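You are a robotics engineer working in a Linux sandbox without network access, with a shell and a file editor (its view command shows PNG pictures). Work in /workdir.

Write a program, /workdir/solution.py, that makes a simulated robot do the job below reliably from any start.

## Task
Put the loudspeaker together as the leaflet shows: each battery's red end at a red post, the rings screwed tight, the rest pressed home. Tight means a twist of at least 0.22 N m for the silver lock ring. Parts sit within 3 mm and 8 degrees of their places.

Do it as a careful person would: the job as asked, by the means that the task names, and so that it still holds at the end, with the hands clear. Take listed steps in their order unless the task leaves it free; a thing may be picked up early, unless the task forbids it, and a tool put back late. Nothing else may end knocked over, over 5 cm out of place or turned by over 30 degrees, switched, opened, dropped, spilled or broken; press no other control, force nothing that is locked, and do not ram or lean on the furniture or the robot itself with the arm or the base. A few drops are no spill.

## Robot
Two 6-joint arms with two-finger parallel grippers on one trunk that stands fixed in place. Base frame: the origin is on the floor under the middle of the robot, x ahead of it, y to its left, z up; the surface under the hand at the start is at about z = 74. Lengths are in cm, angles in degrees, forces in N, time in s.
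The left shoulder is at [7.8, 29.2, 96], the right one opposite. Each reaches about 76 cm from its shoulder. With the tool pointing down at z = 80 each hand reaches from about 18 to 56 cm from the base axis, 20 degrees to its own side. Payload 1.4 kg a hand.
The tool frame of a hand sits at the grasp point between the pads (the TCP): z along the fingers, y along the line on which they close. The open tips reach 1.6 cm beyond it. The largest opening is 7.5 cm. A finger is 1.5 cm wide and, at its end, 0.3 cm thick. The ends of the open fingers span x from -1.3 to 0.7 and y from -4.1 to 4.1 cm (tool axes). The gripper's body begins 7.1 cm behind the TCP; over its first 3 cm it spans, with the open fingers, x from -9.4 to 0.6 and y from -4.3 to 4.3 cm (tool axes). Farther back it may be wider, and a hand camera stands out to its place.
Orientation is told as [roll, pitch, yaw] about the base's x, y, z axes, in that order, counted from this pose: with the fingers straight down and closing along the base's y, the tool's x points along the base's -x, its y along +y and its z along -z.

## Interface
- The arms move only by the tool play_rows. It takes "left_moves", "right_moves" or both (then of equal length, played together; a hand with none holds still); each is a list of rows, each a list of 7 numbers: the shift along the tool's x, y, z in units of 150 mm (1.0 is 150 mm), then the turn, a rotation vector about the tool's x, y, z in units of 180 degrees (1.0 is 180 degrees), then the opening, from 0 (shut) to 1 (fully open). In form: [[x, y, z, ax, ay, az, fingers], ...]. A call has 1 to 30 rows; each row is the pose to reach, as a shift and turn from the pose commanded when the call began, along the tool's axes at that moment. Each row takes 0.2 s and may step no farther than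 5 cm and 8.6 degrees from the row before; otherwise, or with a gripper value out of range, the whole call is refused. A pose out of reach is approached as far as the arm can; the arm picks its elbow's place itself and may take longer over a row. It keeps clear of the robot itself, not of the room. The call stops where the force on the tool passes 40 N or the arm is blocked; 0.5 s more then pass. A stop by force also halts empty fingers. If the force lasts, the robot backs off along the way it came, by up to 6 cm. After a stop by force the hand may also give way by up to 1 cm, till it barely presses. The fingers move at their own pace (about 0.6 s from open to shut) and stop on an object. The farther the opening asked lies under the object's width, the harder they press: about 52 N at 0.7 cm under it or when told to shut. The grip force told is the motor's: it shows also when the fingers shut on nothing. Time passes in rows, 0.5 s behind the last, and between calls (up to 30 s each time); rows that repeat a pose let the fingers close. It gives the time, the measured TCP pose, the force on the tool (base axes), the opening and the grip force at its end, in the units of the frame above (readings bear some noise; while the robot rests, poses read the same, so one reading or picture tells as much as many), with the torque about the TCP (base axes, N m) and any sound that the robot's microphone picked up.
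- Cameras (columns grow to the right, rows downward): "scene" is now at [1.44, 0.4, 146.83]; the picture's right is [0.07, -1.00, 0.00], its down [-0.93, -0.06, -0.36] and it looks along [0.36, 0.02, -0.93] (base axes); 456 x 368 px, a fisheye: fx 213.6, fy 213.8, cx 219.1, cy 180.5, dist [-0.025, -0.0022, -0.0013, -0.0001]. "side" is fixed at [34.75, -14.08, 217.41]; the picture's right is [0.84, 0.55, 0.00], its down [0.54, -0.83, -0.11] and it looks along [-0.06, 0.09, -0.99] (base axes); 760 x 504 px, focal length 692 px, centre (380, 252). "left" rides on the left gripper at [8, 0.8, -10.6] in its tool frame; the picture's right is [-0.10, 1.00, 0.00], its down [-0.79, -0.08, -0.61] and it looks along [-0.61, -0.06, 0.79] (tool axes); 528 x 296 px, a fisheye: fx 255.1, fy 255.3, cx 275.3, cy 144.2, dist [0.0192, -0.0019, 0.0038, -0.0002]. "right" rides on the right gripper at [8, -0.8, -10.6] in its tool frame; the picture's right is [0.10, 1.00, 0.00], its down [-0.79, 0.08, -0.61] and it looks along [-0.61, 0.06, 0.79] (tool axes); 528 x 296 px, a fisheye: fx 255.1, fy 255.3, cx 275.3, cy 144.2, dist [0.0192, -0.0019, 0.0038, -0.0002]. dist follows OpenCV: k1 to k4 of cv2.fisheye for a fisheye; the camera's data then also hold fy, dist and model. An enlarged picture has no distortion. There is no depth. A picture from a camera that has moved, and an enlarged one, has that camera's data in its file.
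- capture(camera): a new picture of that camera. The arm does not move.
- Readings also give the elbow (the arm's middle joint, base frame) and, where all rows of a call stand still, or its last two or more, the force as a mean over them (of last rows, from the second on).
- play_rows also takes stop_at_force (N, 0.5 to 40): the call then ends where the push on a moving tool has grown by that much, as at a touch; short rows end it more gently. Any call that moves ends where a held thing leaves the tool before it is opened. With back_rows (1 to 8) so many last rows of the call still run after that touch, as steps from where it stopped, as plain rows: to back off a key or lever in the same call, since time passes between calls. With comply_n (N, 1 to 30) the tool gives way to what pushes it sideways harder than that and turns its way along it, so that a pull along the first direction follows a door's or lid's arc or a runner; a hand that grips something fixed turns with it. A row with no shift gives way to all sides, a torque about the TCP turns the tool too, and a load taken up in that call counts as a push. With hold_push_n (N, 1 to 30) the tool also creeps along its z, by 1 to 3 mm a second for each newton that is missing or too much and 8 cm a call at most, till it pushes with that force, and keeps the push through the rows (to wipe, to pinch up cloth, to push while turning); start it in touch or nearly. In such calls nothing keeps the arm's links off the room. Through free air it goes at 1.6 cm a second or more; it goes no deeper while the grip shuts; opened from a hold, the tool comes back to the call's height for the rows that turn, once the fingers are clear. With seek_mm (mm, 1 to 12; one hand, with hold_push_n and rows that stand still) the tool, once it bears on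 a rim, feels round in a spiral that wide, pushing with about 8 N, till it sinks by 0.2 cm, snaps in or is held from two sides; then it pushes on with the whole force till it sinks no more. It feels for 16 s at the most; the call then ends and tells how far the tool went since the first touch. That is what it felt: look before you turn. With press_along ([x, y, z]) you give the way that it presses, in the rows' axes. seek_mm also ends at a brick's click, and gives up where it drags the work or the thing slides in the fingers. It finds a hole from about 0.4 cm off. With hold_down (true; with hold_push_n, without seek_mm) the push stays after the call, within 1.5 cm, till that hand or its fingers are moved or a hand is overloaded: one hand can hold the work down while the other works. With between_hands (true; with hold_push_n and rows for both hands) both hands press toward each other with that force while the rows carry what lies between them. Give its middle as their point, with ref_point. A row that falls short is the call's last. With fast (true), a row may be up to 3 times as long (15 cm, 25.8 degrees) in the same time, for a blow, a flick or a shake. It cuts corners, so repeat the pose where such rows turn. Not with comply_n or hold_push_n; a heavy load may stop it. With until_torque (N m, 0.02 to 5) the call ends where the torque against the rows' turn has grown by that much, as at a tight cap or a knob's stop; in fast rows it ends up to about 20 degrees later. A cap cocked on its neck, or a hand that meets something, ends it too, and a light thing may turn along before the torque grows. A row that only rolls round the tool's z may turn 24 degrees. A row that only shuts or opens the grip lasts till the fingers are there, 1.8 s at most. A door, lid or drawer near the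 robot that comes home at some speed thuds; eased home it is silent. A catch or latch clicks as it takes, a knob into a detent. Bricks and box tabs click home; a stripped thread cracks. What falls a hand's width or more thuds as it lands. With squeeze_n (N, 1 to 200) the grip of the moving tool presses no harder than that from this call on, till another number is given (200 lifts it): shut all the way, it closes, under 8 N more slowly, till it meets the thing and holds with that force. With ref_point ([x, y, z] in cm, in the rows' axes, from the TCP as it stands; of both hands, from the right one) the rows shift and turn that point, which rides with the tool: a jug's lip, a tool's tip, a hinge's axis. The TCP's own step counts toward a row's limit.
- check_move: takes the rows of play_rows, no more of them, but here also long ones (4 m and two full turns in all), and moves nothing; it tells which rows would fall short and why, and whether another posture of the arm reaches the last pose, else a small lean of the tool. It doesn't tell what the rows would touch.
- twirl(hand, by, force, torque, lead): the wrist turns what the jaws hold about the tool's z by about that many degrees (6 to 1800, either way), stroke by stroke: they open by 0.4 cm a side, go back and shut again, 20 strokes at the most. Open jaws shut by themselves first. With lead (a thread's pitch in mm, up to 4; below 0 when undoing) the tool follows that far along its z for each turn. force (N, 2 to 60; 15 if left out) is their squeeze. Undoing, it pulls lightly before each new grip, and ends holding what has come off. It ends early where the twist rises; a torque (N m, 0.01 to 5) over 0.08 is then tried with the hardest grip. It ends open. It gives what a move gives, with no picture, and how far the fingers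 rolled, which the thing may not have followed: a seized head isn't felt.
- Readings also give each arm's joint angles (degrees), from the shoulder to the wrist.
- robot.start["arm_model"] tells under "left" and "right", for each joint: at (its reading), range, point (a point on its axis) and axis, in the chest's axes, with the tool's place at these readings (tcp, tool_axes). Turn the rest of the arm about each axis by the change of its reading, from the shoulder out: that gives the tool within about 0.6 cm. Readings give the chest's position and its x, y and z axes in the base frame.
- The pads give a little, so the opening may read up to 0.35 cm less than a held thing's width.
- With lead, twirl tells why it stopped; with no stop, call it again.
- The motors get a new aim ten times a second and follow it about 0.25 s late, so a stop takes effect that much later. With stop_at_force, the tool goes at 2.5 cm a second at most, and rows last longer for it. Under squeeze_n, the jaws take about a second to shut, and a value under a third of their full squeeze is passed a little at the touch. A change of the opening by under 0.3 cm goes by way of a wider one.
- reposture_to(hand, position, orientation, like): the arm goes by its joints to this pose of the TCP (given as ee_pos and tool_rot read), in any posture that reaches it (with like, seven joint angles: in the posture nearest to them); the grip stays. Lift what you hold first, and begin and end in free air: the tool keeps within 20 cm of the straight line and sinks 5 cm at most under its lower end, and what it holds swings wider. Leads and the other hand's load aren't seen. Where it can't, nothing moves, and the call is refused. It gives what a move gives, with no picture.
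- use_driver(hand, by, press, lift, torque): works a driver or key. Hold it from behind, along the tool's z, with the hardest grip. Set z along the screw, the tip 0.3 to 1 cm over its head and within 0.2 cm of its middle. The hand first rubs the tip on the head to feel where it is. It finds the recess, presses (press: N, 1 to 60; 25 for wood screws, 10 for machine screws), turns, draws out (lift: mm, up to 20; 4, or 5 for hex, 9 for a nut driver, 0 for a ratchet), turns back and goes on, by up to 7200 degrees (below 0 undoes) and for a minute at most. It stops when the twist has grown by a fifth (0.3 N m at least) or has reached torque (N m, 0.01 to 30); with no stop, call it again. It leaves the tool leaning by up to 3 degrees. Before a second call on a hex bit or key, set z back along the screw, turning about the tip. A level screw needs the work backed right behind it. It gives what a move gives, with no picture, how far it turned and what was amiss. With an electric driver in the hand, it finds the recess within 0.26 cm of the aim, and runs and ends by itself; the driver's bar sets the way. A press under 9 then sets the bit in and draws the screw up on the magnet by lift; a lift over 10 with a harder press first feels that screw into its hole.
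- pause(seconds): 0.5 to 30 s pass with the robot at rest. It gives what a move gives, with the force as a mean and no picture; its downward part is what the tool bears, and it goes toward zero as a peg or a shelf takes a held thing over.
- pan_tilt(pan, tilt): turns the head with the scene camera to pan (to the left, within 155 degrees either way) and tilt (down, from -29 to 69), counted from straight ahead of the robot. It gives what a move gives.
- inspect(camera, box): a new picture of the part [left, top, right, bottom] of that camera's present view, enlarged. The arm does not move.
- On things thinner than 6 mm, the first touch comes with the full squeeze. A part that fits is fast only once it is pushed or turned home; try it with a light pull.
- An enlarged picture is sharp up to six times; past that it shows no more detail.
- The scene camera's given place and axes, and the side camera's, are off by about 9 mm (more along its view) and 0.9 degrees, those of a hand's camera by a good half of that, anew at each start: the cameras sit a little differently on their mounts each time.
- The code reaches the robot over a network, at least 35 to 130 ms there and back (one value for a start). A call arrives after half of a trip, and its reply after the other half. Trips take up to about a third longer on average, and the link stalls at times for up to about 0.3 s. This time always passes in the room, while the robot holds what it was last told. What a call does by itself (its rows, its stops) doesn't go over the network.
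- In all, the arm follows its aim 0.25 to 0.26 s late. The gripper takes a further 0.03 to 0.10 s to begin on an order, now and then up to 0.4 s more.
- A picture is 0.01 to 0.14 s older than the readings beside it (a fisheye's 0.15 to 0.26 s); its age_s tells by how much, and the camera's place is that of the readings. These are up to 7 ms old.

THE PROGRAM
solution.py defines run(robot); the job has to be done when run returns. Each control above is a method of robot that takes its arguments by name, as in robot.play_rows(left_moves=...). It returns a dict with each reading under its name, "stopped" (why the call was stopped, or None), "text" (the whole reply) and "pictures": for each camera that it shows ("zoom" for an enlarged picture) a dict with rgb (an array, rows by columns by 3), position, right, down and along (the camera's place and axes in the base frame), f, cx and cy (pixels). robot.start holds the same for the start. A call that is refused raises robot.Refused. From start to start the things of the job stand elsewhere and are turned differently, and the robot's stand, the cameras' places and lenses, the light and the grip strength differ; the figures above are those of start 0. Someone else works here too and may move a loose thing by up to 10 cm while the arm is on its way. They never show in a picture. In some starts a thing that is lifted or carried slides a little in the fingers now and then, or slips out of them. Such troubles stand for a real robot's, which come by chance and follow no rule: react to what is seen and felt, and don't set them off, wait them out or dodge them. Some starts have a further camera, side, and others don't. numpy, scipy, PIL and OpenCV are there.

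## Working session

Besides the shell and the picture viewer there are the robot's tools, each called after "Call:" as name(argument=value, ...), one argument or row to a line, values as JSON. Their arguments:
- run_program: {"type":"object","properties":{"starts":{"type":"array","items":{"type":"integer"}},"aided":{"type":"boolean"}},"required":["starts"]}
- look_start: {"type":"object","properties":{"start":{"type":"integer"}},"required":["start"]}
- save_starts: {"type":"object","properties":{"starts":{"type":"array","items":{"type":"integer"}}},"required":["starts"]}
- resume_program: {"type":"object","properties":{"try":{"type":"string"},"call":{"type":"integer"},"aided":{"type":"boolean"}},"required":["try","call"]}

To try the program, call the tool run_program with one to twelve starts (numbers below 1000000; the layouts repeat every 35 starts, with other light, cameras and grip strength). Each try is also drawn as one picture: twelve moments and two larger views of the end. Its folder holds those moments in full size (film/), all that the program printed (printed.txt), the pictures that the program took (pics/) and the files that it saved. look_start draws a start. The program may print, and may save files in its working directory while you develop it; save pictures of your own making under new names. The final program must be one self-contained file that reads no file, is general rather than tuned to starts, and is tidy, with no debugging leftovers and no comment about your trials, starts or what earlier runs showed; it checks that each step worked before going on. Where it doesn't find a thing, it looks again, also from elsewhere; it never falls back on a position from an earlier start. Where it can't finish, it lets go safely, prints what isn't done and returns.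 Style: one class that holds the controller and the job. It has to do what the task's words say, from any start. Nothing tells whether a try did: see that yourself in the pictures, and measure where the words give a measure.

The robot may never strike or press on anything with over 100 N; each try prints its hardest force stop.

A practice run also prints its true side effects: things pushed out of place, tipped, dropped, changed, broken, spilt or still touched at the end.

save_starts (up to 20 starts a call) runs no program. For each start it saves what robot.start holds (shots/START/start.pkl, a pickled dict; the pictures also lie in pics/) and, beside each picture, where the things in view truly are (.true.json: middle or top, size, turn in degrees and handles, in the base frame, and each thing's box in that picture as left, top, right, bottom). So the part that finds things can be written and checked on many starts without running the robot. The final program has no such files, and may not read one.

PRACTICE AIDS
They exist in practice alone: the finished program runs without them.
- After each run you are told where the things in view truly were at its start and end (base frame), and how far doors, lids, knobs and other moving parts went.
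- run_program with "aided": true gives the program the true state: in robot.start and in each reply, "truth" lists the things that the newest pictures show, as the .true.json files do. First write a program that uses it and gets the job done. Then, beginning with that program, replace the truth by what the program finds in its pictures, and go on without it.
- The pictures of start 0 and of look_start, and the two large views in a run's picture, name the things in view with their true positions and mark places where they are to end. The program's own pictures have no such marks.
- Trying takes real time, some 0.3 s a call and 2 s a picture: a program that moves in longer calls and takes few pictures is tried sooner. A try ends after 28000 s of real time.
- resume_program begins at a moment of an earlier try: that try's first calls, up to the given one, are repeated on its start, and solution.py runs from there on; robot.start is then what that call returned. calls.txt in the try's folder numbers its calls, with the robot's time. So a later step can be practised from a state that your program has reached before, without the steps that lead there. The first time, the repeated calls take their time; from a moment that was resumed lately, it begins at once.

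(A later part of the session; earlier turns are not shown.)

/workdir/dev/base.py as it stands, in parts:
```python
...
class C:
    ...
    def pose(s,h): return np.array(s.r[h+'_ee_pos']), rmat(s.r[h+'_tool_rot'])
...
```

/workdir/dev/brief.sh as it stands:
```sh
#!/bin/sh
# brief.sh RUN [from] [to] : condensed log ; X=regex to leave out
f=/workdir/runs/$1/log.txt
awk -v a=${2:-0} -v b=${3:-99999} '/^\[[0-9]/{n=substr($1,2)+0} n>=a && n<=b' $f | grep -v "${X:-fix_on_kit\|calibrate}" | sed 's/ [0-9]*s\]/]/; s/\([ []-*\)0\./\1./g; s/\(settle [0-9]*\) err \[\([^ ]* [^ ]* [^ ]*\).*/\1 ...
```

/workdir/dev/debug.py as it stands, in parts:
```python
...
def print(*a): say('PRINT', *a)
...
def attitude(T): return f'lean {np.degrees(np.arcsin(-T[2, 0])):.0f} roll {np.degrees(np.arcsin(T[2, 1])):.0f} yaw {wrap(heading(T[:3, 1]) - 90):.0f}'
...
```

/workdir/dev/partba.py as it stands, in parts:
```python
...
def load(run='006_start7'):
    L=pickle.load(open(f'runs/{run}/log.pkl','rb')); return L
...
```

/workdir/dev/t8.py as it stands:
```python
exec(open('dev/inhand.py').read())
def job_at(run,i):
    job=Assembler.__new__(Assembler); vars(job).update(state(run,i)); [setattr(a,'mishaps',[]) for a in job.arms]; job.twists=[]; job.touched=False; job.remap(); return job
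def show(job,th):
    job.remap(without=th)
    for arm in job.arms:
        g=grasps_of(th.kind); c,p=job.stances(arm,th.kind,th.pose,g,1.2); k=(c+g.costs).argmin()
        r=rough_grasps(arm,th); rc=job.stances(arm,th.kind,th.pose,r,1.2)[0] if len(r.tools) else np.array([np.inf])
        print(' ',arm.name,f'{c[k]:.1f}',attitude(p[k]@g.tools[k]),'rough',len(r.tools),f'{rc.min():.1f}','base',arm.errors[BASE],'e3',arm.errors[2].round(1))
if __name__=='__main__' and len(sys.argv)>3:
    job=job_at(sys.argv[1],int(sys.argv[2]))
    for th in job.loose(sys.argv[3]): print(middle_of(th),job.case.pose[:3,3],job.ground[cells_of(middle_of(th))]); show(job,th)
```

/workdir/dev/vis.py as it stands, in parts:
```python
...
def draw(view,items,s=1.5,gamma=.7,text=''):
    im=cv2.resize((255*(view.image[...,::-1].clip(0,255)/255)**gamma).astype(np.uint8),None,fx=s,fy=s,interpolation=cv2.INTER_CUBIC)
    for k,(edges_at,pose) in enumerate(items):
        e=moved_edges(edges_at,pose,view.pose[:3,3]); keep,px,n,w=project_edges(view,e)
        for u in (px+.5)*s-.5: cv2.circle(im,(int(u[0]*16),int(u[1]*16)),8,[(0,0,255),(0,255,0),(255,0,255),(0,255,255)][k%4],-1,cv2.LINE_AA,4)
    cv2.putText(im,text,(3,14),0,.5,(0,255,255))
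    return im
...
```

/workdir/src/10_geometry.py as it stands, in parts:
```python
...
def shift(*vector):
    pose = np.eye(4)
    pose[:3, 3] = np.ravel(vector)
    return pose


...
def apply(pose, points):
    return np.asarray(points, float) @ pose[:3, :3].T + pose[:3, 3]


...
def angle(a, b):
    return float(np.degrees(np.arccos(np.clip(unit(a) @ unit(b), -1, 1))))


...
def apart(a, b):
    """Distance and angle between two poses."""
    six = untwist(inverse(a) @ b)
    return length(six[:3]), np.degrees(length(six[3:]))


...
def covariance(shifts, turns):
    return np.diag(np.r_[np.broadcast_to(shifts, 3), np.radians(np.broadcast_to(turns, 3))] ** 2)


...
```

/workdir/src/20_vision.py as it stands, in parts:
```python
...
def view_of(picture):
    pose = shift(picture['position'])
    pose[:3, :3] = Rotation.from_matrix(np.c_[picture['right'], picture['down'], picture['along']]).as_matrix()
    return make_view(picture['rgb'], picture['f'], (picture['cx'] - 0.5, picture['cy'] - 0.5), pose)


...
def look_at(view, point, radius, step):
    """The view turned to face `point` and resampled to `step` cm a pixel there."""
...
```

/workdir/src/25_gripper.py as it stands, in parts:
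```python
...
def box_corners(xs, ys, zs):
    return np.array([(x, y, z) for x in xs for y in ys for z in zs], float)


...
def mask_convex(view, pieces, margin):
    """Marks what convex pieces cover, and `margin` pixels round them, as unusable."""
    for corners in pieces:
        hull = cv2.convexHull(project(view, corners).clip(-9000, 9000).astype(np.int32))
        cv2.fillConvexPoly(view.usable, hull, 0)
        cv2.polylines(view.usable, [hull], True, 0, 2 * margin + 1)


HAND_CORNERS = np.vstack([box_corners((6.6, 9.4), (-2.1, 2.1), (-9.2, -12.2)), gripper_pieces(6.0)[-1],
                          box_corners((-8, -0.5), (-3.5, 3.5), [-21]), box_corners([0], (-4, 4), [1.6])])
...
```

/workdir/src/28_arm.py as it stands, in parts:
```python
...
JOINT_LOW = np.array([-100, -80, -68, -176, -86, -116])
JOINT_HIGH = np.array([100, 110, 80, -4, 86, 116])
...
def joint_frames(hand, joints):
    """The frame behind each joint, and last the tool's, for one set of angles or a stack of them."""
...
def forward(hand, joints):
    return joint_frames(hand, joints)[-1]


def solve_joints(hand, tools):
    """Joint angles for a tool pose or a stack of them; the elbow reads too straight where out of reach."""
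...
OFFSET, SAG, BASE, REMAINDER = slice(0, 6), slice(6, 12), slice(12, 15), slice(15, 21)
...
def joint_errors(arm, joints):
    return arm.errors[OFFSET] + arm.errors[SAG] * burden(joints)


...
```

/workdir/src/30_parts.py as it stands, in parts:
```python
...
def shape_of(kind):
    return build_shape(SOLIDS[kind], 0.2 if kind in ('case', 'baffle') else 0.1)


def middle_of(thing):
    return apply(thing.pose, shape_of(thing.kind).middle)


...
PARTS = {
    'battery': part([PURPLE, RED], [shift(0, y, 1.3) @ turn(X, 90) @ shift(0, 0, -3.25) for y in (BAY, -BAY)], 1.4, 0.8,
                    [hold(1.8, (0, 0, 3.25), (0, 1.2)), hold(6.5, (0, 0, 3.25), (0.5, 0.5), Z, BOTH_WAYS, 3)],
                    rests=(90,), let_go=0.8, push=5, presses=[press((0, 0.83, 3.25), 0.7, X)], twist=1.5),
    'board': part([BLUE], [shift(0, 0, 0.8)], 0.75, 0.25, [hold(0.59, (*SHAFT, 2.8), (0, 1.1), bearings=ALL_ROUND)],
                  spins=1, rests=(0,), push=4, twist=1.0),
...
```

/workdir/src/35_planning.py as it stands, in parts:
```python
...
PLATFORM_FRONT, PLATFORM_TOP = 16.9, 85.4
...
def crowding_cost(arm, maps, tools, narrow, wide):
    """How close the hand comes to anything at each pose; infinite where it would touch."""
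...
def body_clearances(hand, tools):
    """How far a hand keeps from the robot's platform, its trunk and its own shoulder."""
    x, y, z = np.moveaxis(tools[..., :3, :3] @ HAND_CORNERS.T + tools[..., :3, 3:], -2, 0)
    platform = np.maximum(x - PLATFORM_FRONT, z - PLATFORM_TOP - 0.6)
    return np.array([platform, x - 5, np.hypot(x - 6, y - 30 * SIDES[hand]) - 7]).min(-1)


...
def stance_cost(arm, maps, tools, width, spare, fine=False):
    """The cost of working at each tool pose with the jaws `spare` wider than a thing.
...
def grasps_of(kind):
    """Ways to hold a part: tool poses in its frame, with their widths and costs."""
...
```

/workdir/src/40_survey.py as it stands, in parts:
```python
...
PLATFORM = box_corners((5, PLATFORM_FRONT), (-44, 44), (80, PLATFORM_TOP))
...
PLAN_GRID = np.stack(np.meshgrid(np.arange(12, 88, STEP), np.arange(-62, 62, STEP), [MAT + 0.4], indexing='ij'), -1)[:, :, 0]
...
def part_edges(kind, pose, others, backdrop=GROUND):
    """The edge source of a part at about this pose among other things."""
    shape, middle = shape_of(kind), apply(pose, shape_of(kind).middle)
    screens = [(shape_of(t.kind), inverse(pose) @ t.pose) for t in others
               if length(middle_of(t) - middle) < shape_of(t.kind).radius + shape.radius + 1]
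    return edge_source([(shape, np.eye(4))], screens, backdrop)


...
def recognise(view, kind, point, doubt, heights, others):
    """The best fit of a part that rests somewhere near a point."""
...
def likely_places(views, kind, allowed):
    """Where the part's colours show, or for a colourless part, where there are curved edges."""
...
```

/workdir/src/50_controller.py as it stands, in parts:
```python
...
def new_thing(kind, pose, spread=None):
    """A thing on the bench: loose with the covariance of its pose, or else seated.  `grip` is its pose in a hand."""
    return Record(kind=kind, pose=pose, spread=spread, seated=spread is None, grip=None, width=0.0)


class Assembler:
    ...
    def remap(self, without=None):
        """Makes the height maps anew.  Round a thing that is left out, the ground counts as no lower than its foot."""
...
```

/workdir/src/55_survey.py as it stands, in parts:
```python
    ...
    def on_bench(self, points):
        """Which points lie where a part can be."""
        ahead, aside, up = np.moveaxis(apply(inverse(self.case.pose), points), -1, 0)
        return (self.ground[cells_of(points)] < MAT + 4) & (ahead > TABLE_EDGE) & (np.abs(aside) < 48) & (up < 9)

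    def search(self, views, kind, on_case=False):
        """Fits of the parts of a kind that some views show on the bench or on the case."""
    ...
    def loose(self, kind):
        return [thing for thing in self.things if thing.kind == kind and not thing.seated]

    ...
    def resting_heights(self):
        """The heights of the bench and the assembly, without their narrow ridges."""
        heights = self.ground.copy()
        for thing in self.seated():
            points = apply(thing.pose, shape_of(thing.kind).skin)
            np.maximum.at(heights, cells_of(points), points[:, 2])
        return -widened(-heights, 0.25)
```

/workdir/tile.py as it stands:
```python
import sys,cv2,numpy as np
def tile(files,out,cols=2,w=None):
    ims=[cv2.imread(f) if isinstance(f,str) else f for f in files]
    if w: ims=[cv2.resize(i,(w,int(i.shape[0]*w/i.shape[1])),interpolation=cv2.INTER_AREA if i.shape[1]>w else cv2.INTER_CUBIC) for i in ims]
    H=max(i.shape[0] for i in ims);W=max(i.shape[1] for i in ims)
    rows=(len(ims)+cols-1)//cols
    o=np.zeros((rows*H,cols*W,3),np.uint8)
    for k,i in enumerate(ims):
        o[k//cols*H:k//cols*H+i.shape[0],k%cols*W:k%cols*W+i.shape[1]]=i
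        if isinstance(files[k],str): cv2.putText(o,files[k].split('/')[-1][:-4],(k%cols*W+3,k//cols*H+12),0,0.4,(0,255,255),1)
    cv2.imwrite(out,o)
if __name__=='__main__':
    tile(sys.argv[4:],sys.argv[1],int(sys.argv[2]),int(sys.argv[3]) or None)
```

```bash
cd /workdir; export OMP_NUM_THREADS=1 OPENBLAS_NUM_THREADS=1; cat dev/off.py; cat dev/cfg_body.py; cat dev/t24.py; cat dev/t20.py | head -30
```

```text
import pickle,json,time,sys,glob
for f in sorted(glob.glob('/workdir/src/[1-8]*.py')):
    pass
exec(compile(''.join(open(f).read() for f in sorted(glob.glob('/workdir/src/*.py'))),'solution.py','exec'))
np.set_printoptions(precision=2,suppress=True,linewidth=170)
sys.path.insert(0,'/workdir')
from tile import tile
def from_truth(t,K):
    kind=t['name'].split()[-1]; s=shape_of(kind); c=np.array(t['centre'])
    if kind=='battery': R=turn(Z,t['yaw'])@turn(Y,90)
    elif kind in('board','baffle'): R=turn(Z,t['yaw']+90)
    else:
        R=turn(Z,t['yaw']+90*(kind=='bumper')); d=c-K; out=np.array([np.sign(d[0]+7),0,0]) if abs(d[0]+7)-14.5>abs(d[1])-30 else np.array([0,np.sign(d[1]),0])
        R=R@turn(X,t['tilt']) if kind=='bumper' and t['tilt']>60 else turn(np.cross(Z,out),t['tilt'])@R
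    return new_thing(kind,shift(c)@R@shift(-s.middle),covariance(.3,3))
def attitude(T): return f'lean {np.degrees(np.arcsin(-T[2, 0])):.0f} roll {np.degrees(np.arcsin(T[2, 1])):.0f} yaw {wrap(heading(T[:3, 1]) - 90):.0f}'
def truths(s):
    th={}
    for f in glob.glob(f'/workdir/shots/{s}/pics/*.true.json'):
        for t in json.load(open(f))['things']: th[(t['name'],tuple(t['centre']))]=t
    return list(th.values())
def offline(s):
    job=Assembler(Record(start=pickle.load(open(f'/workdir/shots/{s}/start.pkl','rb')))); T=truths(s)
    b=[t['centre'] for t in T if 'board' in t['name']][0]; K=np.array((b[0]+17.8,b[1],MAT)); job.things=[from_truth(t,K) for t in T]
    job.case=new_thing('case',shift(K)); job.things.append(job.case); job.ground=ground_map(shift(K),shift(K+[15,0,0]))
    job.steps=[(kind,shift(K)@seat) for kind,spec in PARTS.items() for seat in spec.seats]
    for t in job.things[:-1]: t.pose=grounded(t.kind,t.pose,job.resting_heights())
    return job
def draw(view,items,s=1.5,gamma=.7,text=''):
    im=cv2.resize((255*(view.image[...,::-1].clip(0,255)/255)**gamma).astype(np.uint8),None,fx=s,fy=s,interpolation=cv2.INTER_CUBIC)
    for k,(edges_at,pose) in enumerate(items):
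        e=moved_edges(edges_at,pose,view.pose[:3,3]); keep,px,n,w=project_edges(view,e)
        for u in (px+.5)*s-.5: cv2.circle(im,(int(u[0]*16),int(u[1]*16)),8,[(0,0,255),(0,255,0),(255,0,255),(0,255,255)][k%4],-1,cv2.LINE_AA,4)
    cv2.putText(im,text,(3,14),0,.5,(0,255,255))
    return im
def body_main(job):
    rng = np.random.default_rng(int(abs(job.arms[0].joints).sum() * 1000))
    out = []
    for arm in job.arms:
        side = SIDES[arm.name]
        job.follow(arm, job.line(arm, shift(30, 44 * side, 97) @ tool_attitude(30 * side, 0), 15))
    for arm in job.arms:
        side = SIDES[arm.name]
        job.follow(arm, job.line(arm, shift(36, 15 * side, 90) @ tool_attitude(0, 0), 15))
        t0 = time.time()
        while time.time() - t0 < 80:
            y, z = side * rng.uniform(-28, 42), rng.uniform(75.5, 82)
            A = tool_attitude(rng.uniform(-180, 180), rng.uniform(-40, 50), rng.uniform(-30, 30))
            T = np.array([shift(x, y, z) @ A for x in np.arange(40, 8, -.25)])
            c = body_clearance(arm.name, T); k = np.argmax(c < 6)
            T = T[k:k + 28]
            q = solve_joints(arm.name, T)
            if len(T) < 28 or c[0] < 6 or np.minimum(q - JOINT_LOW, JOINT_HIGH - q).min() < 2: continue
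            rows = [[*(untwist(inverse(arm.command) @ p) / ROW_UNITS).tolist(), 1.0] for p in [forward(arm.name, (q[0] + arm.joints) / 2), *T]]
            if len(out) % 3 == 0:
                for r in rows: r[6] = .3
            try: text = job.robot.r.check_move(**{arm.name + '_moves': rows})['text']
            except job.robot.Refused as e: text = 'REFUSED ' + str(e)
            out.append((arm.name, T, rows[0][6], text))
        job.follow(arm, job.line(arm, shift(30, 44 * side, 97) @ tool_attitude(30 * side, 0), 15))
    pickle.dump(out, open('body.pkl', 'wb'))
CFG.update(main=body_main, limit=400)
exec(open('dev/t8.py').read().split("if __name__")[0])
from scipy.optimize import least_squares
D=pickle.load(open('dev/bodyD.pkl','rb'))
M=np.diag([1,-1,1,1.])
def L(d,T): return T if d[1]=='left' else M@T@M
B=np.array([L(d,shift(d[6],0,0)@d[2][d[4]]) for d in D if d[4] is not None])
F=np.array([L(d,d[2][-1]) for d in D if d[4] is None])
P=B[:,:3,:3]@HAND_CORNERS.T+B[:,:3,3:]
x,y,z=np.moveaxis(P,-2,0)
c=np.stack([np.maximum(x-16.9+(y/30)**2,z-85.4),x-5,np.hypot(x-6,y-30)-5.8])
k=c.min(0).argmin(1); w=c[:,np.arange(len(k)),k].argmin(0); cm=c.min((0,2))
import collections
for key in sorted(set(zip(w,k//8))):
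    s=(w==key[0])&(k//8==key[1]); print(key,s.sum(),np.percentile(cm[s],[0,10,50,90,100]))
P=F[:,:3,:3]@HAND_CORNERS.T+F[:,:3,3:]
x2,y2,z2=np.moveaxis(P,-2,0)
c2=np.stack([np.maximum(x2-16.9+(y2/30)**2,z2-85.4),x2-5,np.hypot(x2-6,y2-30)-5.8])
k2=c2.min(0).argmin(1); w2=c2[:,np.arange(len(k2)),k2].argmin(0); cm2=c2.min((0,2))
for key in sorted(set(zip(w2,k2//8))):
    s=(w2==key[0])&(k2//8==key[1]); print('free',key,s.sum(),np.percentile(cm2[s],[0,10,50,90,100]))
i=np.arange(len(k))
im=np.full((900,1400,3),255,np.uint8)
col=[(255,0,0),(0,160,0),(0,0,255),(0,0,0)]
for j in i:
    cv2.circle(im,(int(350+y[j,k[j]]*7),int(850-x[j,k[j]]*35)),2,col[k[j]//8],-1)
    cv2.circle(im,(int(700+x[j,k[j]]*30),int(850-(z[j,k[j]]-72)*25)),2,col[k[j]//8],-1)
for v in range(0,22,2): cv2.putText(im,str(v),(5,int(850-v*35)),0,.4,(0,0,0)); cv2.putText(im,str(v),(700+v*30,890),0,.4,(0,0,0))
for v in range(-40,50,10): cv2.putText(im,str(v),(350+v*7,890),0,.4,(0,0,0))
for v in range(72,104,2): cv2.putText(im,str(v),(1360,int(850-(v-72)*25)),0,.4,(0,0,0))
cv2.imwrite('v.png',im)
exec(open('dev/t8.py').read().split("if __name__")[0])
def why(job,th):
    job.remap(without=th); g=grasps_of(th.kind)
    for arm in job.arms:
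        print(arm.name,'errors',arm.errors[:15].round(1))
        poses=np.array([th.pose@s for s in PARTS[th.kind].spins])
        T=(poses[None]@g.tools[:,None]).reshape(-1,4,4); W=np.repeat(g.widths,len(poses))
        ok=(T[:,2,2]<-.5)&(np.abs(T[:,2,1])<.6); T,W=T[ok],W[ok]
        true=solve_joints(arm.name,shift(-arm.errors[BASE])@T); read=true-joint_errors(arm,true)
        room=np.minimum(read-JOINT_LOW,JOINT_HIGH-read); ok=room.min(1)>2
        print('  all',len(T),'reach',ok.sum(),'limits',(room<2).sum(0))
        T,W,read=T[ok],W[ok],read[ok]
        cr=np.zeros(len(T))
        for w in np.unique(W): cr[W==w]=crowding_cost(arm,job.maps,T[W==w],w,min(w+1.2,7.5))
        c1=body_clearance(arm.name,forward(arm.name,read)); c2=body_clearance(arm.name,T)
        print('  free',np.isfinite(cr).sum())
        for name,sel in ('free',np.isfinite(cr)),('any',np.ones(len(T),bool)):
            idx=np.flatnonzero(sel); idx=idx[np.argsort(-np.minimum(c1,c2+2)[idx])]; seen=[]
            for k in idx:
                if all(apart(T[k],T[j])[1]>30 for j in seen):
                    seen.append(k); print('   ',name,f'w {W[k]} clear {c1[k]:.1f} true {c2[k]:.1f} crowd {cr[k]:.1f}',attitude(T[k]),read[k].round(0))
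                if len(seen)>2: break
for run,i,kind in (('021_start47',1,'battery'),('021_start42',9,'grille')):
    job=job_at(run,i)
    for th in job.loose(kind): print(run,middle_of(th),job.case.pose[:3,3],th.pose[:3,2]); why(job,th)
```

```bash
cd /workdir; export OMP_NUM_THREADS=1 OPENBLAS_NUM_THREADS=1
cat > dev/t30.py <<'EOF'
exec(open('dev/t8.py').read().split("if __name__")[0])
def head_views(job,run,nums):
    out=[]
    for n in nums:
        f=f'runs/{run}/pics/{n:03d}_zoom.json'; p=json.load(open(f)); p['rgb']=cv2.imread(f[:-4]+'png')[...,::-1]
        v=view_of(p); v.image*=job.head.gains; v.pose=job.head.correction@v.pose; mask_convex(v,[PLATFORM],6); out.append(v)
    return out
def why(job,th):
    job.remap(without=th); g=grasps_of(th.kind)
    for arm in job.arms:
        poses=np.array([th.pose@s for s in PARTS[th.kind].spins])
        T=(poses[None]@g.tools[:,None]).reshape(-1,4,4); W=np.repeat(g.widths,len(poses))
        ok=(T[:,2,2]<-.5)&(np.abs(T[:,2,1])<.6); T,W=T[ok],W[ok]
        true=solve_joints(arm.name,shift(-arm.errors[BASE])@T); read=true-joint_errors(arm,true)
        room=np.minimum(read-JOINT_LOW,JOINT_HIGH-read); ok=room.min(1)>2
        T,W,read=T[ok],W[ok],read[ok]
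        cr=np.zeros(len(T))
        for w in np.unique(W): cr[W==w]=crowding_cost(arm,job.maps,T[W==w],w,min(w+1.2,7.5))
        print(arm.name,'reach',len(T),'free',np.isfinite(cr).sum())
        R=forward(arm.name,read); x,y,z=np.moveaxis(R[:,:3,:3]@HAND_CORNERS.T+R[:,:3,3:],-2,0)
        pl=np.maximum(x-PLATFORM_FRONT,z-PLATFORM_TOP-.6); body,tips=pl[:,:24].min(1),pl[:,24:].min(1)
        idx=np.flatnonzero(np.isfinite(cr)); idx=idx[np.argsort(-np.minimum(body,tips+2)[idx])]; seen=[]
        for k in idx:
            if all(apart(T[k],T[j])[1]>20 for j in seen):
                seen.append(k); print(f'   w {W[k]} body {body[k]:.1f} tips {tips[k]:.1f} crowd {cr[k]:.1f}',attitude(T[k]),read[k].round(0),stance_cost(arm,job.maps,T[k:k+1],W[k],1.2))
            if len(seen)>3: break
if __name__=='__main__':
    run='023_start20'; job=job_at(run,5)
    print(job.case.pose[:3,3],[(t.kind,middle_of(t).round(1)) for t in job.loose('woofer')])
    job.things=[t for t in job.things if t.seated or t.kind!='woofer']
    views=head_views(job,run,(10,11,12))
    print([p[:2] for p in likely_places(views,'woofer',job.on_bench(PLAN_GRID))])
    for f in job.search(views,'woofer'): print(f.middle.round(1),f'{f.merit:.2f} sup {f.support:.2f} share {f.share:.2f} len {f.length:.1f} col {f.colour:.2f}',round(angle(f.pose[:3,2],Z)))
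    p=np.array([18.1,18,75.5]); f=recognise(views[1],'woofer',p,2,job.resting_heights(),[])
    print(apply(f.pose,shape_of('woofer').middle),f'{f.merit:.2f} sup {f.support:.2f} share {f.share:.2f} len {f.length:.1f} col {f.colour:.2f}',round(angle(f.pose[:3,2],Z)))
    v=look_at(views[1],p,6,.025); v.image[v.usable<.5]*=.6
    cv2.imwrite('v.png',draw(v,[(part_edges('woofer',f.pose,[]),f.pose)],1))
    th=new_thing('woofer',shift(18.1,18,74),covariance(.3,3)); job.things.append(th); why(job,th)
EOF
timeout 300 python3 dev/t30.py
```

```text
[42.32 10.93 75.1 ] [('woofer', array([39.2, 52.9, 76.8]))]
[array([31. , 40.5]), array([32. , -6.5]), array([30. , 48.5]), array([ 21.5, -18. ]), array([21.75, 10.75]), array([53.75, 37.  ]), array([ 33.25, -17.25]), array([44.5 , 21.25]), array([40.  , 57.75]), array([40.25, 21.5 ])]
[30.2 39.4 76.4] 0.90 sup 0.93 share 1.00 len 69.1 col 0.94 0
[19.3  16.9  75.69] 0.39 sup 0.72 share 0.34 len 26.2 col 0.61 58
left reach 2497 free 1748Traceback (most recent call last):
  File "/workdir/dev/t30.py", line 38, in <module>
    th=new_thing('woofer',shift(18.1,18,74),covariance(.3,3)); job.things.append(th); why(job,th)
                                                                                      ~~~^^^^^^^^
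  File "/workdir/dev/t30.py", line 21, in why
    pl=np.maximum(x-PLATFORM_FRONT,z-PLATFORM_TOP-.6); body,tips=pl[:,:24].min(1),pl[:,24:].min(1)
                                                                                  ~~~~~~~~~~~~~^^^
    return umr_minimum(a, axis, None, out, keepdims, initial, where)
ValueError: zero-size array to reduction operation minimum which has no identity
```

View /workdir/v.png

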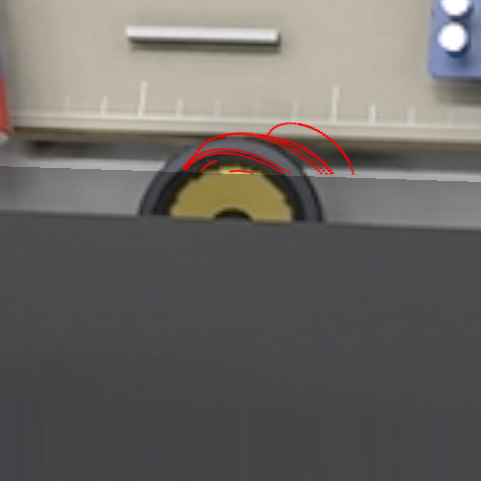

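```bash
cd /workdir; export OMP_NUM_THREADS=1 OPENBLAS_NUM_THREADS=1; sed -i 's/pl\[:,:24\]/pl[:,:20]/; s/pl\[:,24:\]/pl[:,20:]/' dev/t30.py; timeout 300 python3 dev/t30.py | tail -12
cat > dev/t31.py <<'EOF'
exec(open('dev/t8.py').read().split("if __name__")[0])
D=pickle.load(open('dev/bodyD.pkl','rb'))
print(len(D),[type(x) for x in D[0]])
for name,sel in ('blocked',[(shift(d[6],0,0)@d[2][d[4]],d) for d in D if d[4] is not None]),('free',[(d[2][-1],d) for d in D if d[4] is None]):
    rows=[]
    for T,d in sel:
        P=apply(T,HAND_CORNERS); pl=np.maximum(P[:,0]-PLATFORM_FRONT,P[:,2]-PLATFORM_TOP-.6)
        k=20+pl[20:].argmin()
        if pl[k]<1.0: rows.append((pl[k],P[k,2],pl[:20].min(),d[3],attitude(T)))
    print(name,len(sel),len(rows))
    for r in sorted(rows)[:14]: print('  tips %.1f z %.1f body %.1f open %s %s'%r)
EOF
python3 dev/t31.py
```

```text
[30.2 39.4 76.4] 0.90 sup 0.93 share 1.00 len 69.1 col 0.94 0
[19.3  16.9  75.69] 0.39 sup 0.72 share 0.34 len 26.2 col 0.61 58
left reach 2497 free 1748
   w 4.7 body 3.0 tips 0.9 crowd 1.6 lean -36 roll 0 yaw -0 [-26.  43.  28. -36. -15.  20.] [14.68]
   w 4.7 body 2.6 tips -0.1 crowd 1.6 lean -36 roll 0 yaw -20 [-35.  46.  22. -31.  -8.  11.] [inf]
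   w 4.7 body 1.7 tips 1.0 crowd 0.4 lean -12 roll 0 yaw -0 [-32.  21.  49. -58.  -6.  30.] [14.08]
   w 4.7 body 1.8 tips -0.3 crowd 2.0 lean -30 roll 0 yaw 20 [-19.  35.  41. -50. -18.  34.] [inf]
right reach 1940 free 1737
   w 4.7 body 2.5 tips 0.2 crowd 1.6 lean -30 roll 0 yaw -10 [ 61.  78. -54. -15.  29. -66.] [inf]
   w 4.7 body 1.9 tips 0.1 crowd 0.0 lean 42 roll 0 yaw 170 [ 66.  71. -47. -13.  42. 111.] [inf]
   w 4.7 body 1.3 tips 0.7 crowd 0.6 lean -12 roll 0 yaw -0 [ 67.  72. -48. -20.  12. -64.] [inf]
   w 4.7 body 1.3 tips -0.9 crowd 0.1 lean 36 roll 0 yaw 150 [ 67.  55. -17. -44.  37.  84.] [inf]
1686 [<class 'int'>, <class 'str'>, <class 'numpy.ndarray'>, <class 'float'>, <class 'int'>, <class 'str'>, <class 'float'>]
blocked 589 199
  tips -1.7 z 77.2 body 1.6 open 0.3 lean -37 roll -24 yaw -45
  tips -1.2 z 77.2 body 0.3 open 1.0 lean -40 roll -15 yaw -65
  tips -1.2 z 75.3 body 0.3 open 1.0 lean -23 roll 13 yaw 38
  tips -1.1 z 75.7 body 0.1 open 1.0 lean -36 roll 6 yaw 55
  tips -1.0 z 77.3 body 0.2 open 1.0 lean -2 roll 25 yaw 90
  tips -1.0 z 77.4 body 1.2 open 1.0 lean -15 roll -29 yaw -52
  tips -1.0 z 76.1 body 0.1 open 1.0 lean -13 roll 21 yaw 68
  tips -0.9 z 77.7 body 0.7 open 1.0 lean -29 roll 21 yaw 72
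  tips -0.9 z 77.4 body 1.1 open 1.0 lean -39 roll 13 yaw -27
  tips -0.8 z 77.1 body 1.2 open 1.0 lean 32 roll 23 yaw 111
  tips -0.8 z 75.8 body -0.1 open 0.3 lean -25 roll -9 yaw -55
  tips -0.8 z 78.1 body 1.3 open 0.3 lean -19 roll 26 yaw 63
  tips -0.8 z 76.8 body -0.7 open 0.3 lean 2 roll 29 yaw 56
  tips -0.7 z 76.8 body -0.0 open 0.3 lean -10 roll -18 yaw -59
free 1097 155
  tips -2.4 z 74.5 body 0.4 open 0.3 lean -37 roll -2 yaw -20
  tips -2.0 z 77.7 body -2.8 open 1.0 lean -39 roll 21 yaw -56
  tips -1.9 z 76.6 body -2.0 open 0.3 lean -38 roll 11 yaw -52
  tips -1.9 z 76.1 body 1.5 open 0.3 lean -38 roll 19 yaw 14
  tips -1.8 z 75.7 body 0.4 open 1.0 lean -40 roll 1 yaw 35
  tips -1.3 z 76.6 body 0.2 open 1.0 lean -28 roll 16 yaw 55
  tips -1.3 z 75.3 body -2.4 open 1.0 lean -32 roll -5 yaw 69
  tips -1.3 z 76.1 body 1.8 open 1.0 lean -35 roll 10 yaw 17
  tips -1.2 z 75.1 body 1.7 open 1.0 lean -39 roll -2 yaw 15
  tips -1.2 z 77.9 body 1.9 open 1.0 lean -35 roll -24 yaw -48
  tips -1.1 z 78.0 body -0.2 open 1.0 lean 17 roll -27 yaw -83
  tips -1.0 z 75.7 body -0.2 open 0.3 lean -5 roll 21 yaw 72
  tips -1.0 z 77.9 body 1.2 open 1.0 lean -28 roll 18 yaw 42
  tips -1.0 z 75.6 body -0.1 open 1.0 lean -17 roll 14 yaw 40
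```

```bash
cd /workdir; export OMP_NUM_THREADS=1 OPENBLAS_NUM_THREADS=1; cat dev/sub.py; grep "find_case" runs/023_start25/log.txt runs/023_start23/log.txt| cut -c1-120; awk '$1==842||$1==859' runs/023_start25/joints.txt | sed 's/  */ /g'; awk '$1==267' runs/023_start23/joints.txt | sed 's/  */ /g'; W=170 sh dev/brief.sh 023_start23 255 292
cat > dev/t32.py <<'EOF'
exec(open('dev/t8.py').read().split("if __name__")[0])
import re
for run,n in ('023_start25',842),('023_start25',859),('023_start23',267):
    l=[l for l in open(f'runs/{run}/joints.txt') if l.startswith(f'{n} ')][0]
    a=[np.array(s.split(),float) for s in re.findall(r'\[([^\]]*)\]',l)]; hand={'l':'left','r':'right'}[l.split()[1]]
    T=forward(hand,a[0]+a[2]); print(run,T[:3,3],attitude(T),body_clearances(hand,T)); P=apply(T,HAND_CORNERS); print(P[np.argsort(np.maximum(P[:,0]-16.9,P[:,2]-86))[:3]], [f[:3,3].round(1) for f in joint_frames(hand,a[0]+a[2])])
EOF
python3 dev/t32.py
```

```text
def sub(f,a,b,n=1):
    f='/workdir/'+f; s=open(f).read(); assert a in s,(f,a); open(f,'w').write(s.replace(a,b,n))
def between(f,a,b,new):
    f='/workdir/'+f; s=open(f).read(); i=s.index(a); j=s.index(b,i) if b else len(s); open(f,'w').write(s[:i]+new+s[j:])
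runs/023_start25/log.txt:[8 12s] find_case #1 sup 0.82 m 0.82/4 [57.33 -5.18 75.1] yaw 0.0 gains [0.94 0.97 1.11]
runs/023_start23/log.txt:[8 11s] find_case #1 sup 0.86 m 0.85/4 [47.75 5.83 75.1] yaw -0.2 gains [0.92 0.91 0.98]
842 r drive 6 from [ 75.59 66.65 -29.53 -48.51 -36.01 104.9 ] first [-0.13 2.23 -0.07 -1.04 -0.17 -0.09] aim [ 0.12 4.2 -1.06 -2.69 0.54 0.42] got [ 0.09 0.95 0.65 -1.57 0. -0.11] F [-1. -7. 3.]
859 r drive 6 from [ 75.54 65.41 -26.84 -50.54 -35.48 105.41] first [-0.07 2.66 -1.49 -0.05 -0.84 -0.61] aim [-0.07 5.5 -3.57 -0.31 -1.1 -0.95] got [ 0.07 1.39 -0.41 -0. -0.11 -0.1 ] F [ -2. -10. 2.]
267 l drive 6 from [-60.24 28.45 22.39 -70.92 -26.61 -55. ] first [-0.29 1.96 1.01 -1.89 0.81 0.59] aim [-0.39 4.41 1.84 -5.11 1.11 0.87] got [-0.09 0.83 0. -0.48 0.09 0.1 ] F [1. 1. 3.]
[256] observe #80 sup .76 m .76/1 OFF [-.11 -. .06 -.26 .36 .04] T-
[260] measure_seated #82 sup .78 m .77/4 woofer [.13 .09 .2] snapped False T-
[260] ===== STEP 5 woofer real 945 cpu 120
[260] choose left cost 12.6 w 4.7 final from [-24.1 -11.6 .2] tilt 1 pick lean 36 roll -1 yaw -120 place lean 36 roll 0 yaw -0 cpu 0
[263] fix_on_thing #83 sup .78 m .78/25 woofer change [-.44 -.02 -.01 -.88 -1.41 .38] tilt 1 T-
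[265] fix_on_thing #84 sup .76 m .75/2 woofer change [-.12 -.09 .07 .1 .05 .07] tilt 1 T-
[266] settle 1 -.02 -. .24
[267]  !! left hand out of reach, approached as far as the arm can: row 2 (row 2: the arm would meet the robot's body; short by .7 cm and .0 degrees)
[267] settle X
[267] pick X
[267] PRINT Setback: the arm was stopped.
[271] renew_command left after inf moved [.07 -.8 -.48 .54 -.01 -.11]
[276] search_bench missing [] 
[276] survey woofer [array([-24.1, -11.6, .2])] cpu 5
[276] choose right cost 12.9 w 4.7 final from [-24.1 -11.6 .2] tilt 1 pick lean -12 roll 1 yaw 49 place lean -12 roll 0 yaw -70 cpu 0
[278] fix_on_thing #85 sup .73 m .73/59 woofer change [.41 .18 -.01 1.12 .57 -.55] tilt 0 T-
[280] fix_on_thing #86 sup .73 m .73/8 woofer change [.02 -.02 .06 -.1 .14 -.02] tilt 0 T-
[281] settle 1 .1 .16 .07
[283] settle 1 -.02 .03 .05
[287] fix_in_hand #87 sup .57 m .56/11 woofer w 4.62 change [-.08 -. -.22 .25 -.12 -2.29]
[287] pick right cost 12.9 w 4.7 final from [-24.4 -11.7 .3] tilt 0 pick lean -12 roll -0 yaw 20 place lean -12 roll 0 yaw -70
[289]  !! stopped in row 9 (right hand): the held thing left the tool; the commanded pose is now the measured one
[289] PRINT Setback: the arm was stopped.
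023_start25 [32.07 19.25 75.48] lean -37 roll -2 yaw 178 [ 1.36  7.95 38.62]
[[12.95 15.98 87.36]
 [13.18 22.97 87.59]
 [18.67 13.82 77.25]] [array([  6., -30.,  96.]), array([  6.5, -28.1,  96. ]), array([ 12.6,  -3.9, 104.7]), array([18.2, 18. , 93.4]), array([18.6, 19.3, 86.1]), array([18.6, 19.3, 86.1]), array([32.1, 19.3, 75.5])]
023_start25 [32.41 18.76 75.56] lean -38 roll -2 yaw 177 [ 1.16  8.05 38.47]
[[13.05 15.94 87.16]
 [13.41 22.92 87.35]
 [18.88 13.61 77.15]] [array([  6., -30.,  96.]), array([  6.5, -28.1,  96. ]), array([ 12.8,  -3.9, 104.6]), array([18.4, 17.9, 93.3]), array([18.7, 19.2, 86. ]), array([18.7, 19.2, 86. ]), array([32.4, 18.8, 75.6])]
023_start23 [22.19 -6.8  77.38] lean 31 roll 1 yaw -119 [ 0.83  9.41 24.24]
[[14.41 -8.43 86.83]
 [18.31 -5.62 75.92]
 [18.75 -0.78 81.47]] [array([ 6., 30., 96.]), array([ 7. , 28.3, 96. ]), array([ 14. ,  15.8, 118.2]), array([ 23. ,  -0.2, 100.9]), array([24.2, -2.3, 93.9]), array([24.2, -2.3, 93.9]), array([22.2, -6.8, 77.4])]
```

```bash
cd /workdir; export W=165 X='calibrate\|fix_on_kit\|bear\|renew\|search_b'; sh dev/brief.sh 023_start21 29 104; echo; sh dev/brief.sh 023_start29 82 125;  echo; sh dev/brief.sh 023_start30 29 100
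```

```text
[29] ===== STEP 0 battery real 238 cpu 42
[29] choose left cost 15.9 w 1.8 final from [-19.6 17.2 .9] tilt 91 pick lean -11 roll -4 yaw -4 place lean -12 roll 0 yaw 90 cpu 1
[31] fix_on_thing #10 sup .81 m .79/15 battery change [.27 .02 .29 -1.78 -1.31 -.96] tilt 93 T-
[33] fix_on_thing #11 sup .79 m .78/2 battery change [.04 .05 -.07 -3.83 .99 -.87] tilt 92 T-
[34] settle 0 .05 .13 .04
[35] settle 0 .02 -.01 .05
[39] fix_in_hand #12 sup .79 m .77/1 battery w 1.7 change [-.02 -. -.27 -.1 .87 -.13]
[39] pick left cost 16.2 w 1.8 final from [-19.9 17.2 .7] tilt 92 pick lean -10 roll 2 yaw -3 place lean -12 roll 0 yaw 90
[41]  !! stopped in row 8 (left hand): the held thing left the tool; the commanded pose is now the measured one
[41] PRINT Setback: the arm was stopped.
[50] survey battery [array([-25. , -6.9, -.1]), array([-17.5, 15.3, 1.])] cpu 3
[50] choose right cost 33.1 w 6.5 STOPOVER from [-25. -6.9 -.1] tilt 91 pick lean -22 roll -1 yaw -10 place lean 18 roll 0 yaw -60 cpu 41
[53] fix_on_thing #13 sup .67 m .66/23 battery change [.4 -.07 .15 .79 .35 -.65] tilt 91 T-
[55] fix_on_thing #14 sup .68 m .68/7 battery change [-.01 .02 .02 -.09 -.02 .03] tilt 91 T-
[56] settle 1 .12 -.02 .06
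[58] settle 1 .1 -.09 .05
[62] fix_in_hand #15 sup .88 m .87/1 battery w 6.42 change [.06 .06 .01 -1.43 .27 -.5]
[62] pick right cost 33.3 w 6.5 STOPOVER from [-25.2 -6.9 -.2] tilt 91 pick lean -22 roll -1 yaw -9 place lean 18 roll 0 yaw -60
[64] settle 1 .1 .22 .04
[75] fix_on_thing #16 sup .73 m .73/23 battery change [.1 -.16 .02 1.78 -.08 .22] tilt 91 T-
[75] put_down done at [-19.3 -18.4 .9] tilt 90 lean 18 roll -1 yaw -61
[75] choose left cost 10.7 w 1.8 final from [-16.6 -16.7 .9] tilt 91 pick lean 5 roll -0 yaw 29 place lean 6 roll -0 yaw -90 cpu 1
[79] fix_on_thing #17 sup .80 m .77/11 battery change [-.03 -.26 -.16 -.21 -2.78 -1.13] tilt 89 T-
[81] fix_on_thing #18 sup .86 m .85/2 battery change [.11 -.1 -.05 -.01 .01 .26] tilt 89 T-
[82] settle 0 .03 .12 -.01
[89] settle 6 .23 -.57 .84
[91]  !! stopped in row 3 (left hand): the held thing left the tool; the commanded pose is now the measured one
[93] pick X
[93] PRINT Setback: the grip on the battery missed.
[102] survey battery [array([-12.4, -23.6, .9]), array([-17.4, 15.3, 1.])] cpu 3
[102] choose right cost 14.4 w 1.8 final from [-17.4 15.3 1.] tilt 91 pick lean 7 roll 3 yaw 3 place lean 6 roll -20 yaw 90 cpu 1

[82] measure_seated #25 sup .93 m .92/4 battery [.14 .2 .7] snapped True T-
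[82] ===== STEP 1 battery real 406 cpu 44
[82] choose right cost 11.0 w 1.8 final from [-17.8 -8.5 .9] tilt 89 pick lean -1 roll -0 yaw 90 place lean -0 roll -10 yaw 91 cpu 0
[86] fix_on_thing #26 sup .80 m .79/11 battery change [-.18 .08 .09 -.19 -2.28 -1.34] tilt 91 T-
[88] fix_on_thing #27 sup .80 m .76/1 battery change [-.01 .01 .07 -.07 -.2 .11] tilt 91 T-
[89] settle 1 -.06 -.05 .1
[91] settle 1 .03 -.02 -.02
[93] pick X
[93] PRINT Setback: the grip on the battery missed.
[102] survey battery [array([-17.8, -8.5, .9])] cpu 3
[102] choose right cost 15.0 w 1.8 final from [-17.8 -8.5 .9] tilt 89 pick lean -1 roll -0 yaw 90 place lean -0 roll -10 yaw 91 cpu 0
[104] fix_on_thing #28 sup .73 m .73/23 battery change [-.07 -. .02 -.07 -1.66 -1.37] tilt 91 T-
[106] fix_on_thing #29 sup .77 m .72/1 battery change [-.11 .14 .08 -.06 -.53 .15] tilt 91 T-
[107] settle 1 .18 .13 .07
[109] settle 1 .02 .04 -.02
[111] pick X
[111] PRINT Setback: the grip on the battery missed.
[119] survey battery [array([-17.8, -8.5, .9])] cpu 4
[119] choose right cost 18.0 w 1.8 final from [-17.8 -8.5 .9] tilt 89 pick lean 17 roll -0 yaw 90 place lean 18 roll 0 yaw 91 cpu 0
[121] fix_on_thing #30 sup .82 m .80/11 battery change [-.11 .07 .2 -.6 -1.97 -1.12] tilt 91 T-
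[124] fix_on_thing #31 sup .74 m .73/8 battery change [.11 .05 .13 .24 .45 .25] tilt 91 T-
[124] settle 0 .09 -.21 .24

[31] fix_on_thing #10 sup .67 m .67/20 woofer change [-.15 -.07 .01 -.64 .33 -.91] tilt 59 T-
[33] fix_on_thing #11 sup .56 m .55/7 woofer change [.02 .05 .01 -.03 .07 -.03] tilt 59 T-
[34] settle 1 -.27 .09 -.11
[41] settle 6 -.12 .05 -.73
[43] pick X
[43] PRINT Setback: the grip on the woofer missed.
[52] survey woofer [array([.6, -19.1, 1.3]), array([13. , 5.6, .6])] cpu 16
[54] fix_on_thing #12 sup .66 m .66/27 woofer change [-.09 .08 .02 -.57 .25 -.26] tilt 59 T-
[56] fix_on_thing #13 sup .63 m .61/7 woofer change [-.12 -.25 .08 .08 -.11 .1] tilt 59 T-
[58] settle 2 .01 .21 .28
[62] settle 3 -.04 .01 -.07
[66] fix_in_hand #14 sup .26 m .25/5 X
[66] pick X
[66] PRINT Setback: the woofer does not sit in the fingers as it should.
[72] settle 2 .08 .09 .17
[83] fix_on_thing #15 sup .68 m .68/15 woofer change [-.18 .11 -.06 4.62 -9.44 13.91] tilt 59 T-
[83] put_down done at [-18.2 -18.9 1.] tilt 59 lean 16 roll 32 yaw -119
[90] survey woofer [array([.5, -19.1, 1.3]), array([-17.2, -19.2, 1.7])] cpu 18
[90] ===== STEP 0 battery real 435 cpu 86
[90] choose left cost 15.6 w 1.8 final from [-17.8 8.5 .9] tilt 90 pick lean 0 roll 0 yaw 90 place lean -0 roll -20 yaw 90 cpu 1
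[92] fix_on_thing #16 sup .79 m .78/11 battery change [.19 -.04 .08 -.01 -.67 .47] tilt 91 T-
[95] fix_on_thing #17 sup .69 m .69/8 battery change [.17 .06 .02 .08 -.08 .5] tilt 91 T-
[95] settle 0 -.2 .12 .1
[98] settle 2 -.07 .03 .08
```

```bash
cd /workdir; export OMP_NUM_THREADS=1 OPENBLAS_NUM_THREADS=1; cat > dev/t33.py <<'EOF'
import glob,re,numpy as np
n=0
for f in sorted(glob.glob('runs/02[13]_*/log.txt')+glob.glob('runs/019_*/log.txt')):
    L=open(f).read().split('\n'); last=None
    for i,l in enumerate(L):
        m=re.search(r'settle (\d+) err \[([^\]]*)\]',l)
        if m: last=(i,int(m[1]),np.array(m[2].split(),float))
        if re.search(r'\] pick (X|left|right)',l) and last and i-last[0]<4:
            n+=1; e=last[2]
            if np.linalg.norm(e[:3])>.25: print(f[5:16],last[1],e,(L[i+1] if 'X' in l else L[i-1])[:110])
print(n)
EOF
python3 dev/t33.py
cat > dev/t31.py <<'EOF'
exec(open('dev/t8.py').read().split("if __name__")[0])
D=pickle.load(open('dev/bodyD.pkl','rb'))
M=np.diag([1,-1,1,1.])
def L(d,T): return T if d[1]=='left' else M@T@M
B=np.array([L(d,shift(d[6],0,0)@d[2][d[4]]) for d in D if d[4] is not None])
F=np.array([L(d,d[2][-1]) for d in D if d[4] is None])
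def cl(T,C,bottom):
    x,y,z=np.moveaxis(T[...,:3,:3]@C.T+T[...,:3,3:],-2,0)
    return np.array([np.maximum(np.maximum(x-16.9,z-86),bottom-z),x-5,np.hypot(x-6,y-30)-7]).min(0)
base=HAND_CORNERS[:20]
import re
S=[]
for run,n in ('023_start25',842),('023_start25',859),('023_start25',875),('023_start23',267):
    l=[l for l in open(f'runs/{run}/joints.txt') if l.startswith(f'{n} ')][0]
    a=[np.array(s.split(),float) for s in re.findall(r'\[([^\]]*)\]',l)]; hand={'l':'left','r':'right'}[l.split()[1]]
    S.append(L([0,hand],forward(hand,a[0]+a[1]*.6+a[2]*.4)))
S=np.array(S)
tips=box_corners([0],(-4,4),(1.6,0,-1.6,-3.5))
for name,C,b in (('old',HAND_CORNERS,0),('tips 78.6',np.vstack([base,tips]),78.6),('tips 78',np.vstack([base,tips]),78),
   ('wrist',np.vstack([base,tips,box_corners((-7,-1.5),(-2.5,2.5),(-13,-15,-17,-19))]),78.3),
   ('wrist8',np.vstack([base,tips,box_corners((-8,-.5),(-3,3),(-13,-15,-17,-19))]),78.3)):
    cb,cf=cl(B,C,b).min(1),cl(F,C,b).min(1)
    print(name,'blocked',np.percentile(cb,[1,10,50,90,97,99,100]),'free',np.percentile(cf,[0,1,3,10,30]),'seen',cl(S,C,b).min(1))
EOF
python3 dev/t31.py
```

```text
019_start10 6 [ 0.14 -0.3   0.23 -0.31 -0.33 -0.53] [415 709s] fix_in_hand #122 sup 0.88 m 0.85/1 baffle w 4.74 change [-0.04 -0.03 -0.14 -0.8 -2.05 -0.44]
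019_start12 6 [ 0.14 -0.12  0.33 -0.75  0.11  0.  ] [268 592s] fix_in_hand #70 sup 0.59 m 0.59/11 woofer w 4.59 change [-0.07 0. -0.12 -0.08 0.21 0.07]
019_start2/ 6 [ 0.43 -0.21  0.37  0.51 -0.78 -0.34] [346 672s] fix_in_hand #115 sup 0.57 m 0.57/11 ring w 5.5 change [-0.1 -0.02 -0.07 0.55 -0.14 -0.26]
019_start3/ 6 [-0.29  0.11 -0.23 -0.43 -0.52 -0.28] [743 1619s] fix_in_hand #202 sup 0.70 m 0.69/11 tweeter w 2.14 change [-0.08 -0.02 0.28 0.19 0.64 0.18]
019_start4/ 6 [ 0.3   0.09  1.23 -1.76 -2.19 -1.24] [45 131s] PRINT Setback: the grip on the bumper missed.
021_start36 6 [-0.03  0.32  0.01 -1.91  0.58 -0.17] [1207 2195s] fix_in_hand #320 sup 0.93 m 0.91/5 tweeter w 2.11 change [-0.48 -0.07 -0.15 1.13 -0.92 -1.88]
021_start38 6 [ 0.32 -0.04 -0.28 -0.2  -1.45  0.13] [44 125s] PRINT Setback: the grip on the tube missed.
021_start44 6 [ 0.    0.06  0.28 -0.63 -0.55 -0.07] [677 1328s] fix_in_hand #203 sup 0.58 m 0.57/11 tube w 1.87 change [-0.08 -0.03 0.04 0.64 -0.8 -0.44]
021_start48 2 [ 0.09  0.12  0.23 -0.54 -0.32 -0.57] [824 1409s] PRINT Setback: the arm was stopped.
023_start21 6 [ 0.23 -0.57  0.84 -1.02  0.2   0.21] [93 216s] PRINT Setback: the grip on the battery missed.
023_start24 6 [ 0.03  0.16  0.62  1.47 -0.73  0.17] [532 904s] fix_in_hand #153 sup 0.81 m 0.79/5 tweeter w 2.14 change [-0.43 -0. -0.15 -0.14 -0.01 -0.36]
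023_start25 6 [-0.25 -0.02  0.05  0.22  0.35 -0.05] [115 222s] fix_in_hand #36 sup 0.82 m 0.81/1 battery w 1.72 change [0.21 0.01 -0.05 0.01 0.63 -0.84]
023_start25 6 [-0.12 -0.17 -0.35  0.53  0.78  0.08] [546 991s] fix_in_hand #152 sup 0.84 m 0.82/5 grille w 4.62 change [0.08 0.01 -0.43 -0.2 0.11 0.87]
023_start25 0 [-0.17 -0.21 -0.14 -1.06  0.66 -0.13] [875 1544s] PRINT Setback: the arm was stopped.
023_start29 6 [ 0.21  0.18  0.08 -0.86 -0.93  0.68] [135 267s] fix_in_hand #32 sup 0.78 m 0.77/1 battery w 1.67 change [-0.06 -0.01 -0.11 -0.16 0.27 -0.28]
023_start30 6 [-0.12  0.05 -0.73  0.27  0.69 -0.22] [43 106s] PRINT Setback: the grip on the woofer missed.
617
old blocked [-1.43 -0.68 -0.16  0.11  0.32  0.76  1.38] free [-3.79 -2.28 -1.51 -0.94 -0.37] seen [1.87 1.95 1.93 1.42]
tips 78.6 blocked [-1.41 -0.55 -0.12  0.15  0.38  0.76  1.38] free [-3.34 -1.96 -1.4  -0.84 -0.28] seen [1.87 1.95 1.93 1.67]
tips 78 blocked [-1.41 -0.58 -0.14  0.11  0.34  0.76  1.38] free [-3.34 -1.96 -1.4  -0.86 -0.29] seen [1.87 1.95 1.93 1.42]
wrist blocked [-1.41 -0.56 -0.13  0.12  0.34  0.76  1.38] free [-3.34 -1.96 -1.4  -0.85 -0.29] seen [-0.47 -0.44 -0.47  1.42]
wrist8 blocked [-1.41 -0.56 -0.13  0.12  0.34  0.76  1.38] free [-3.34 -1.96 -1.4  -0.86 -0.29] seen [-1.09 -1.07 -1.09  1.42]
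```

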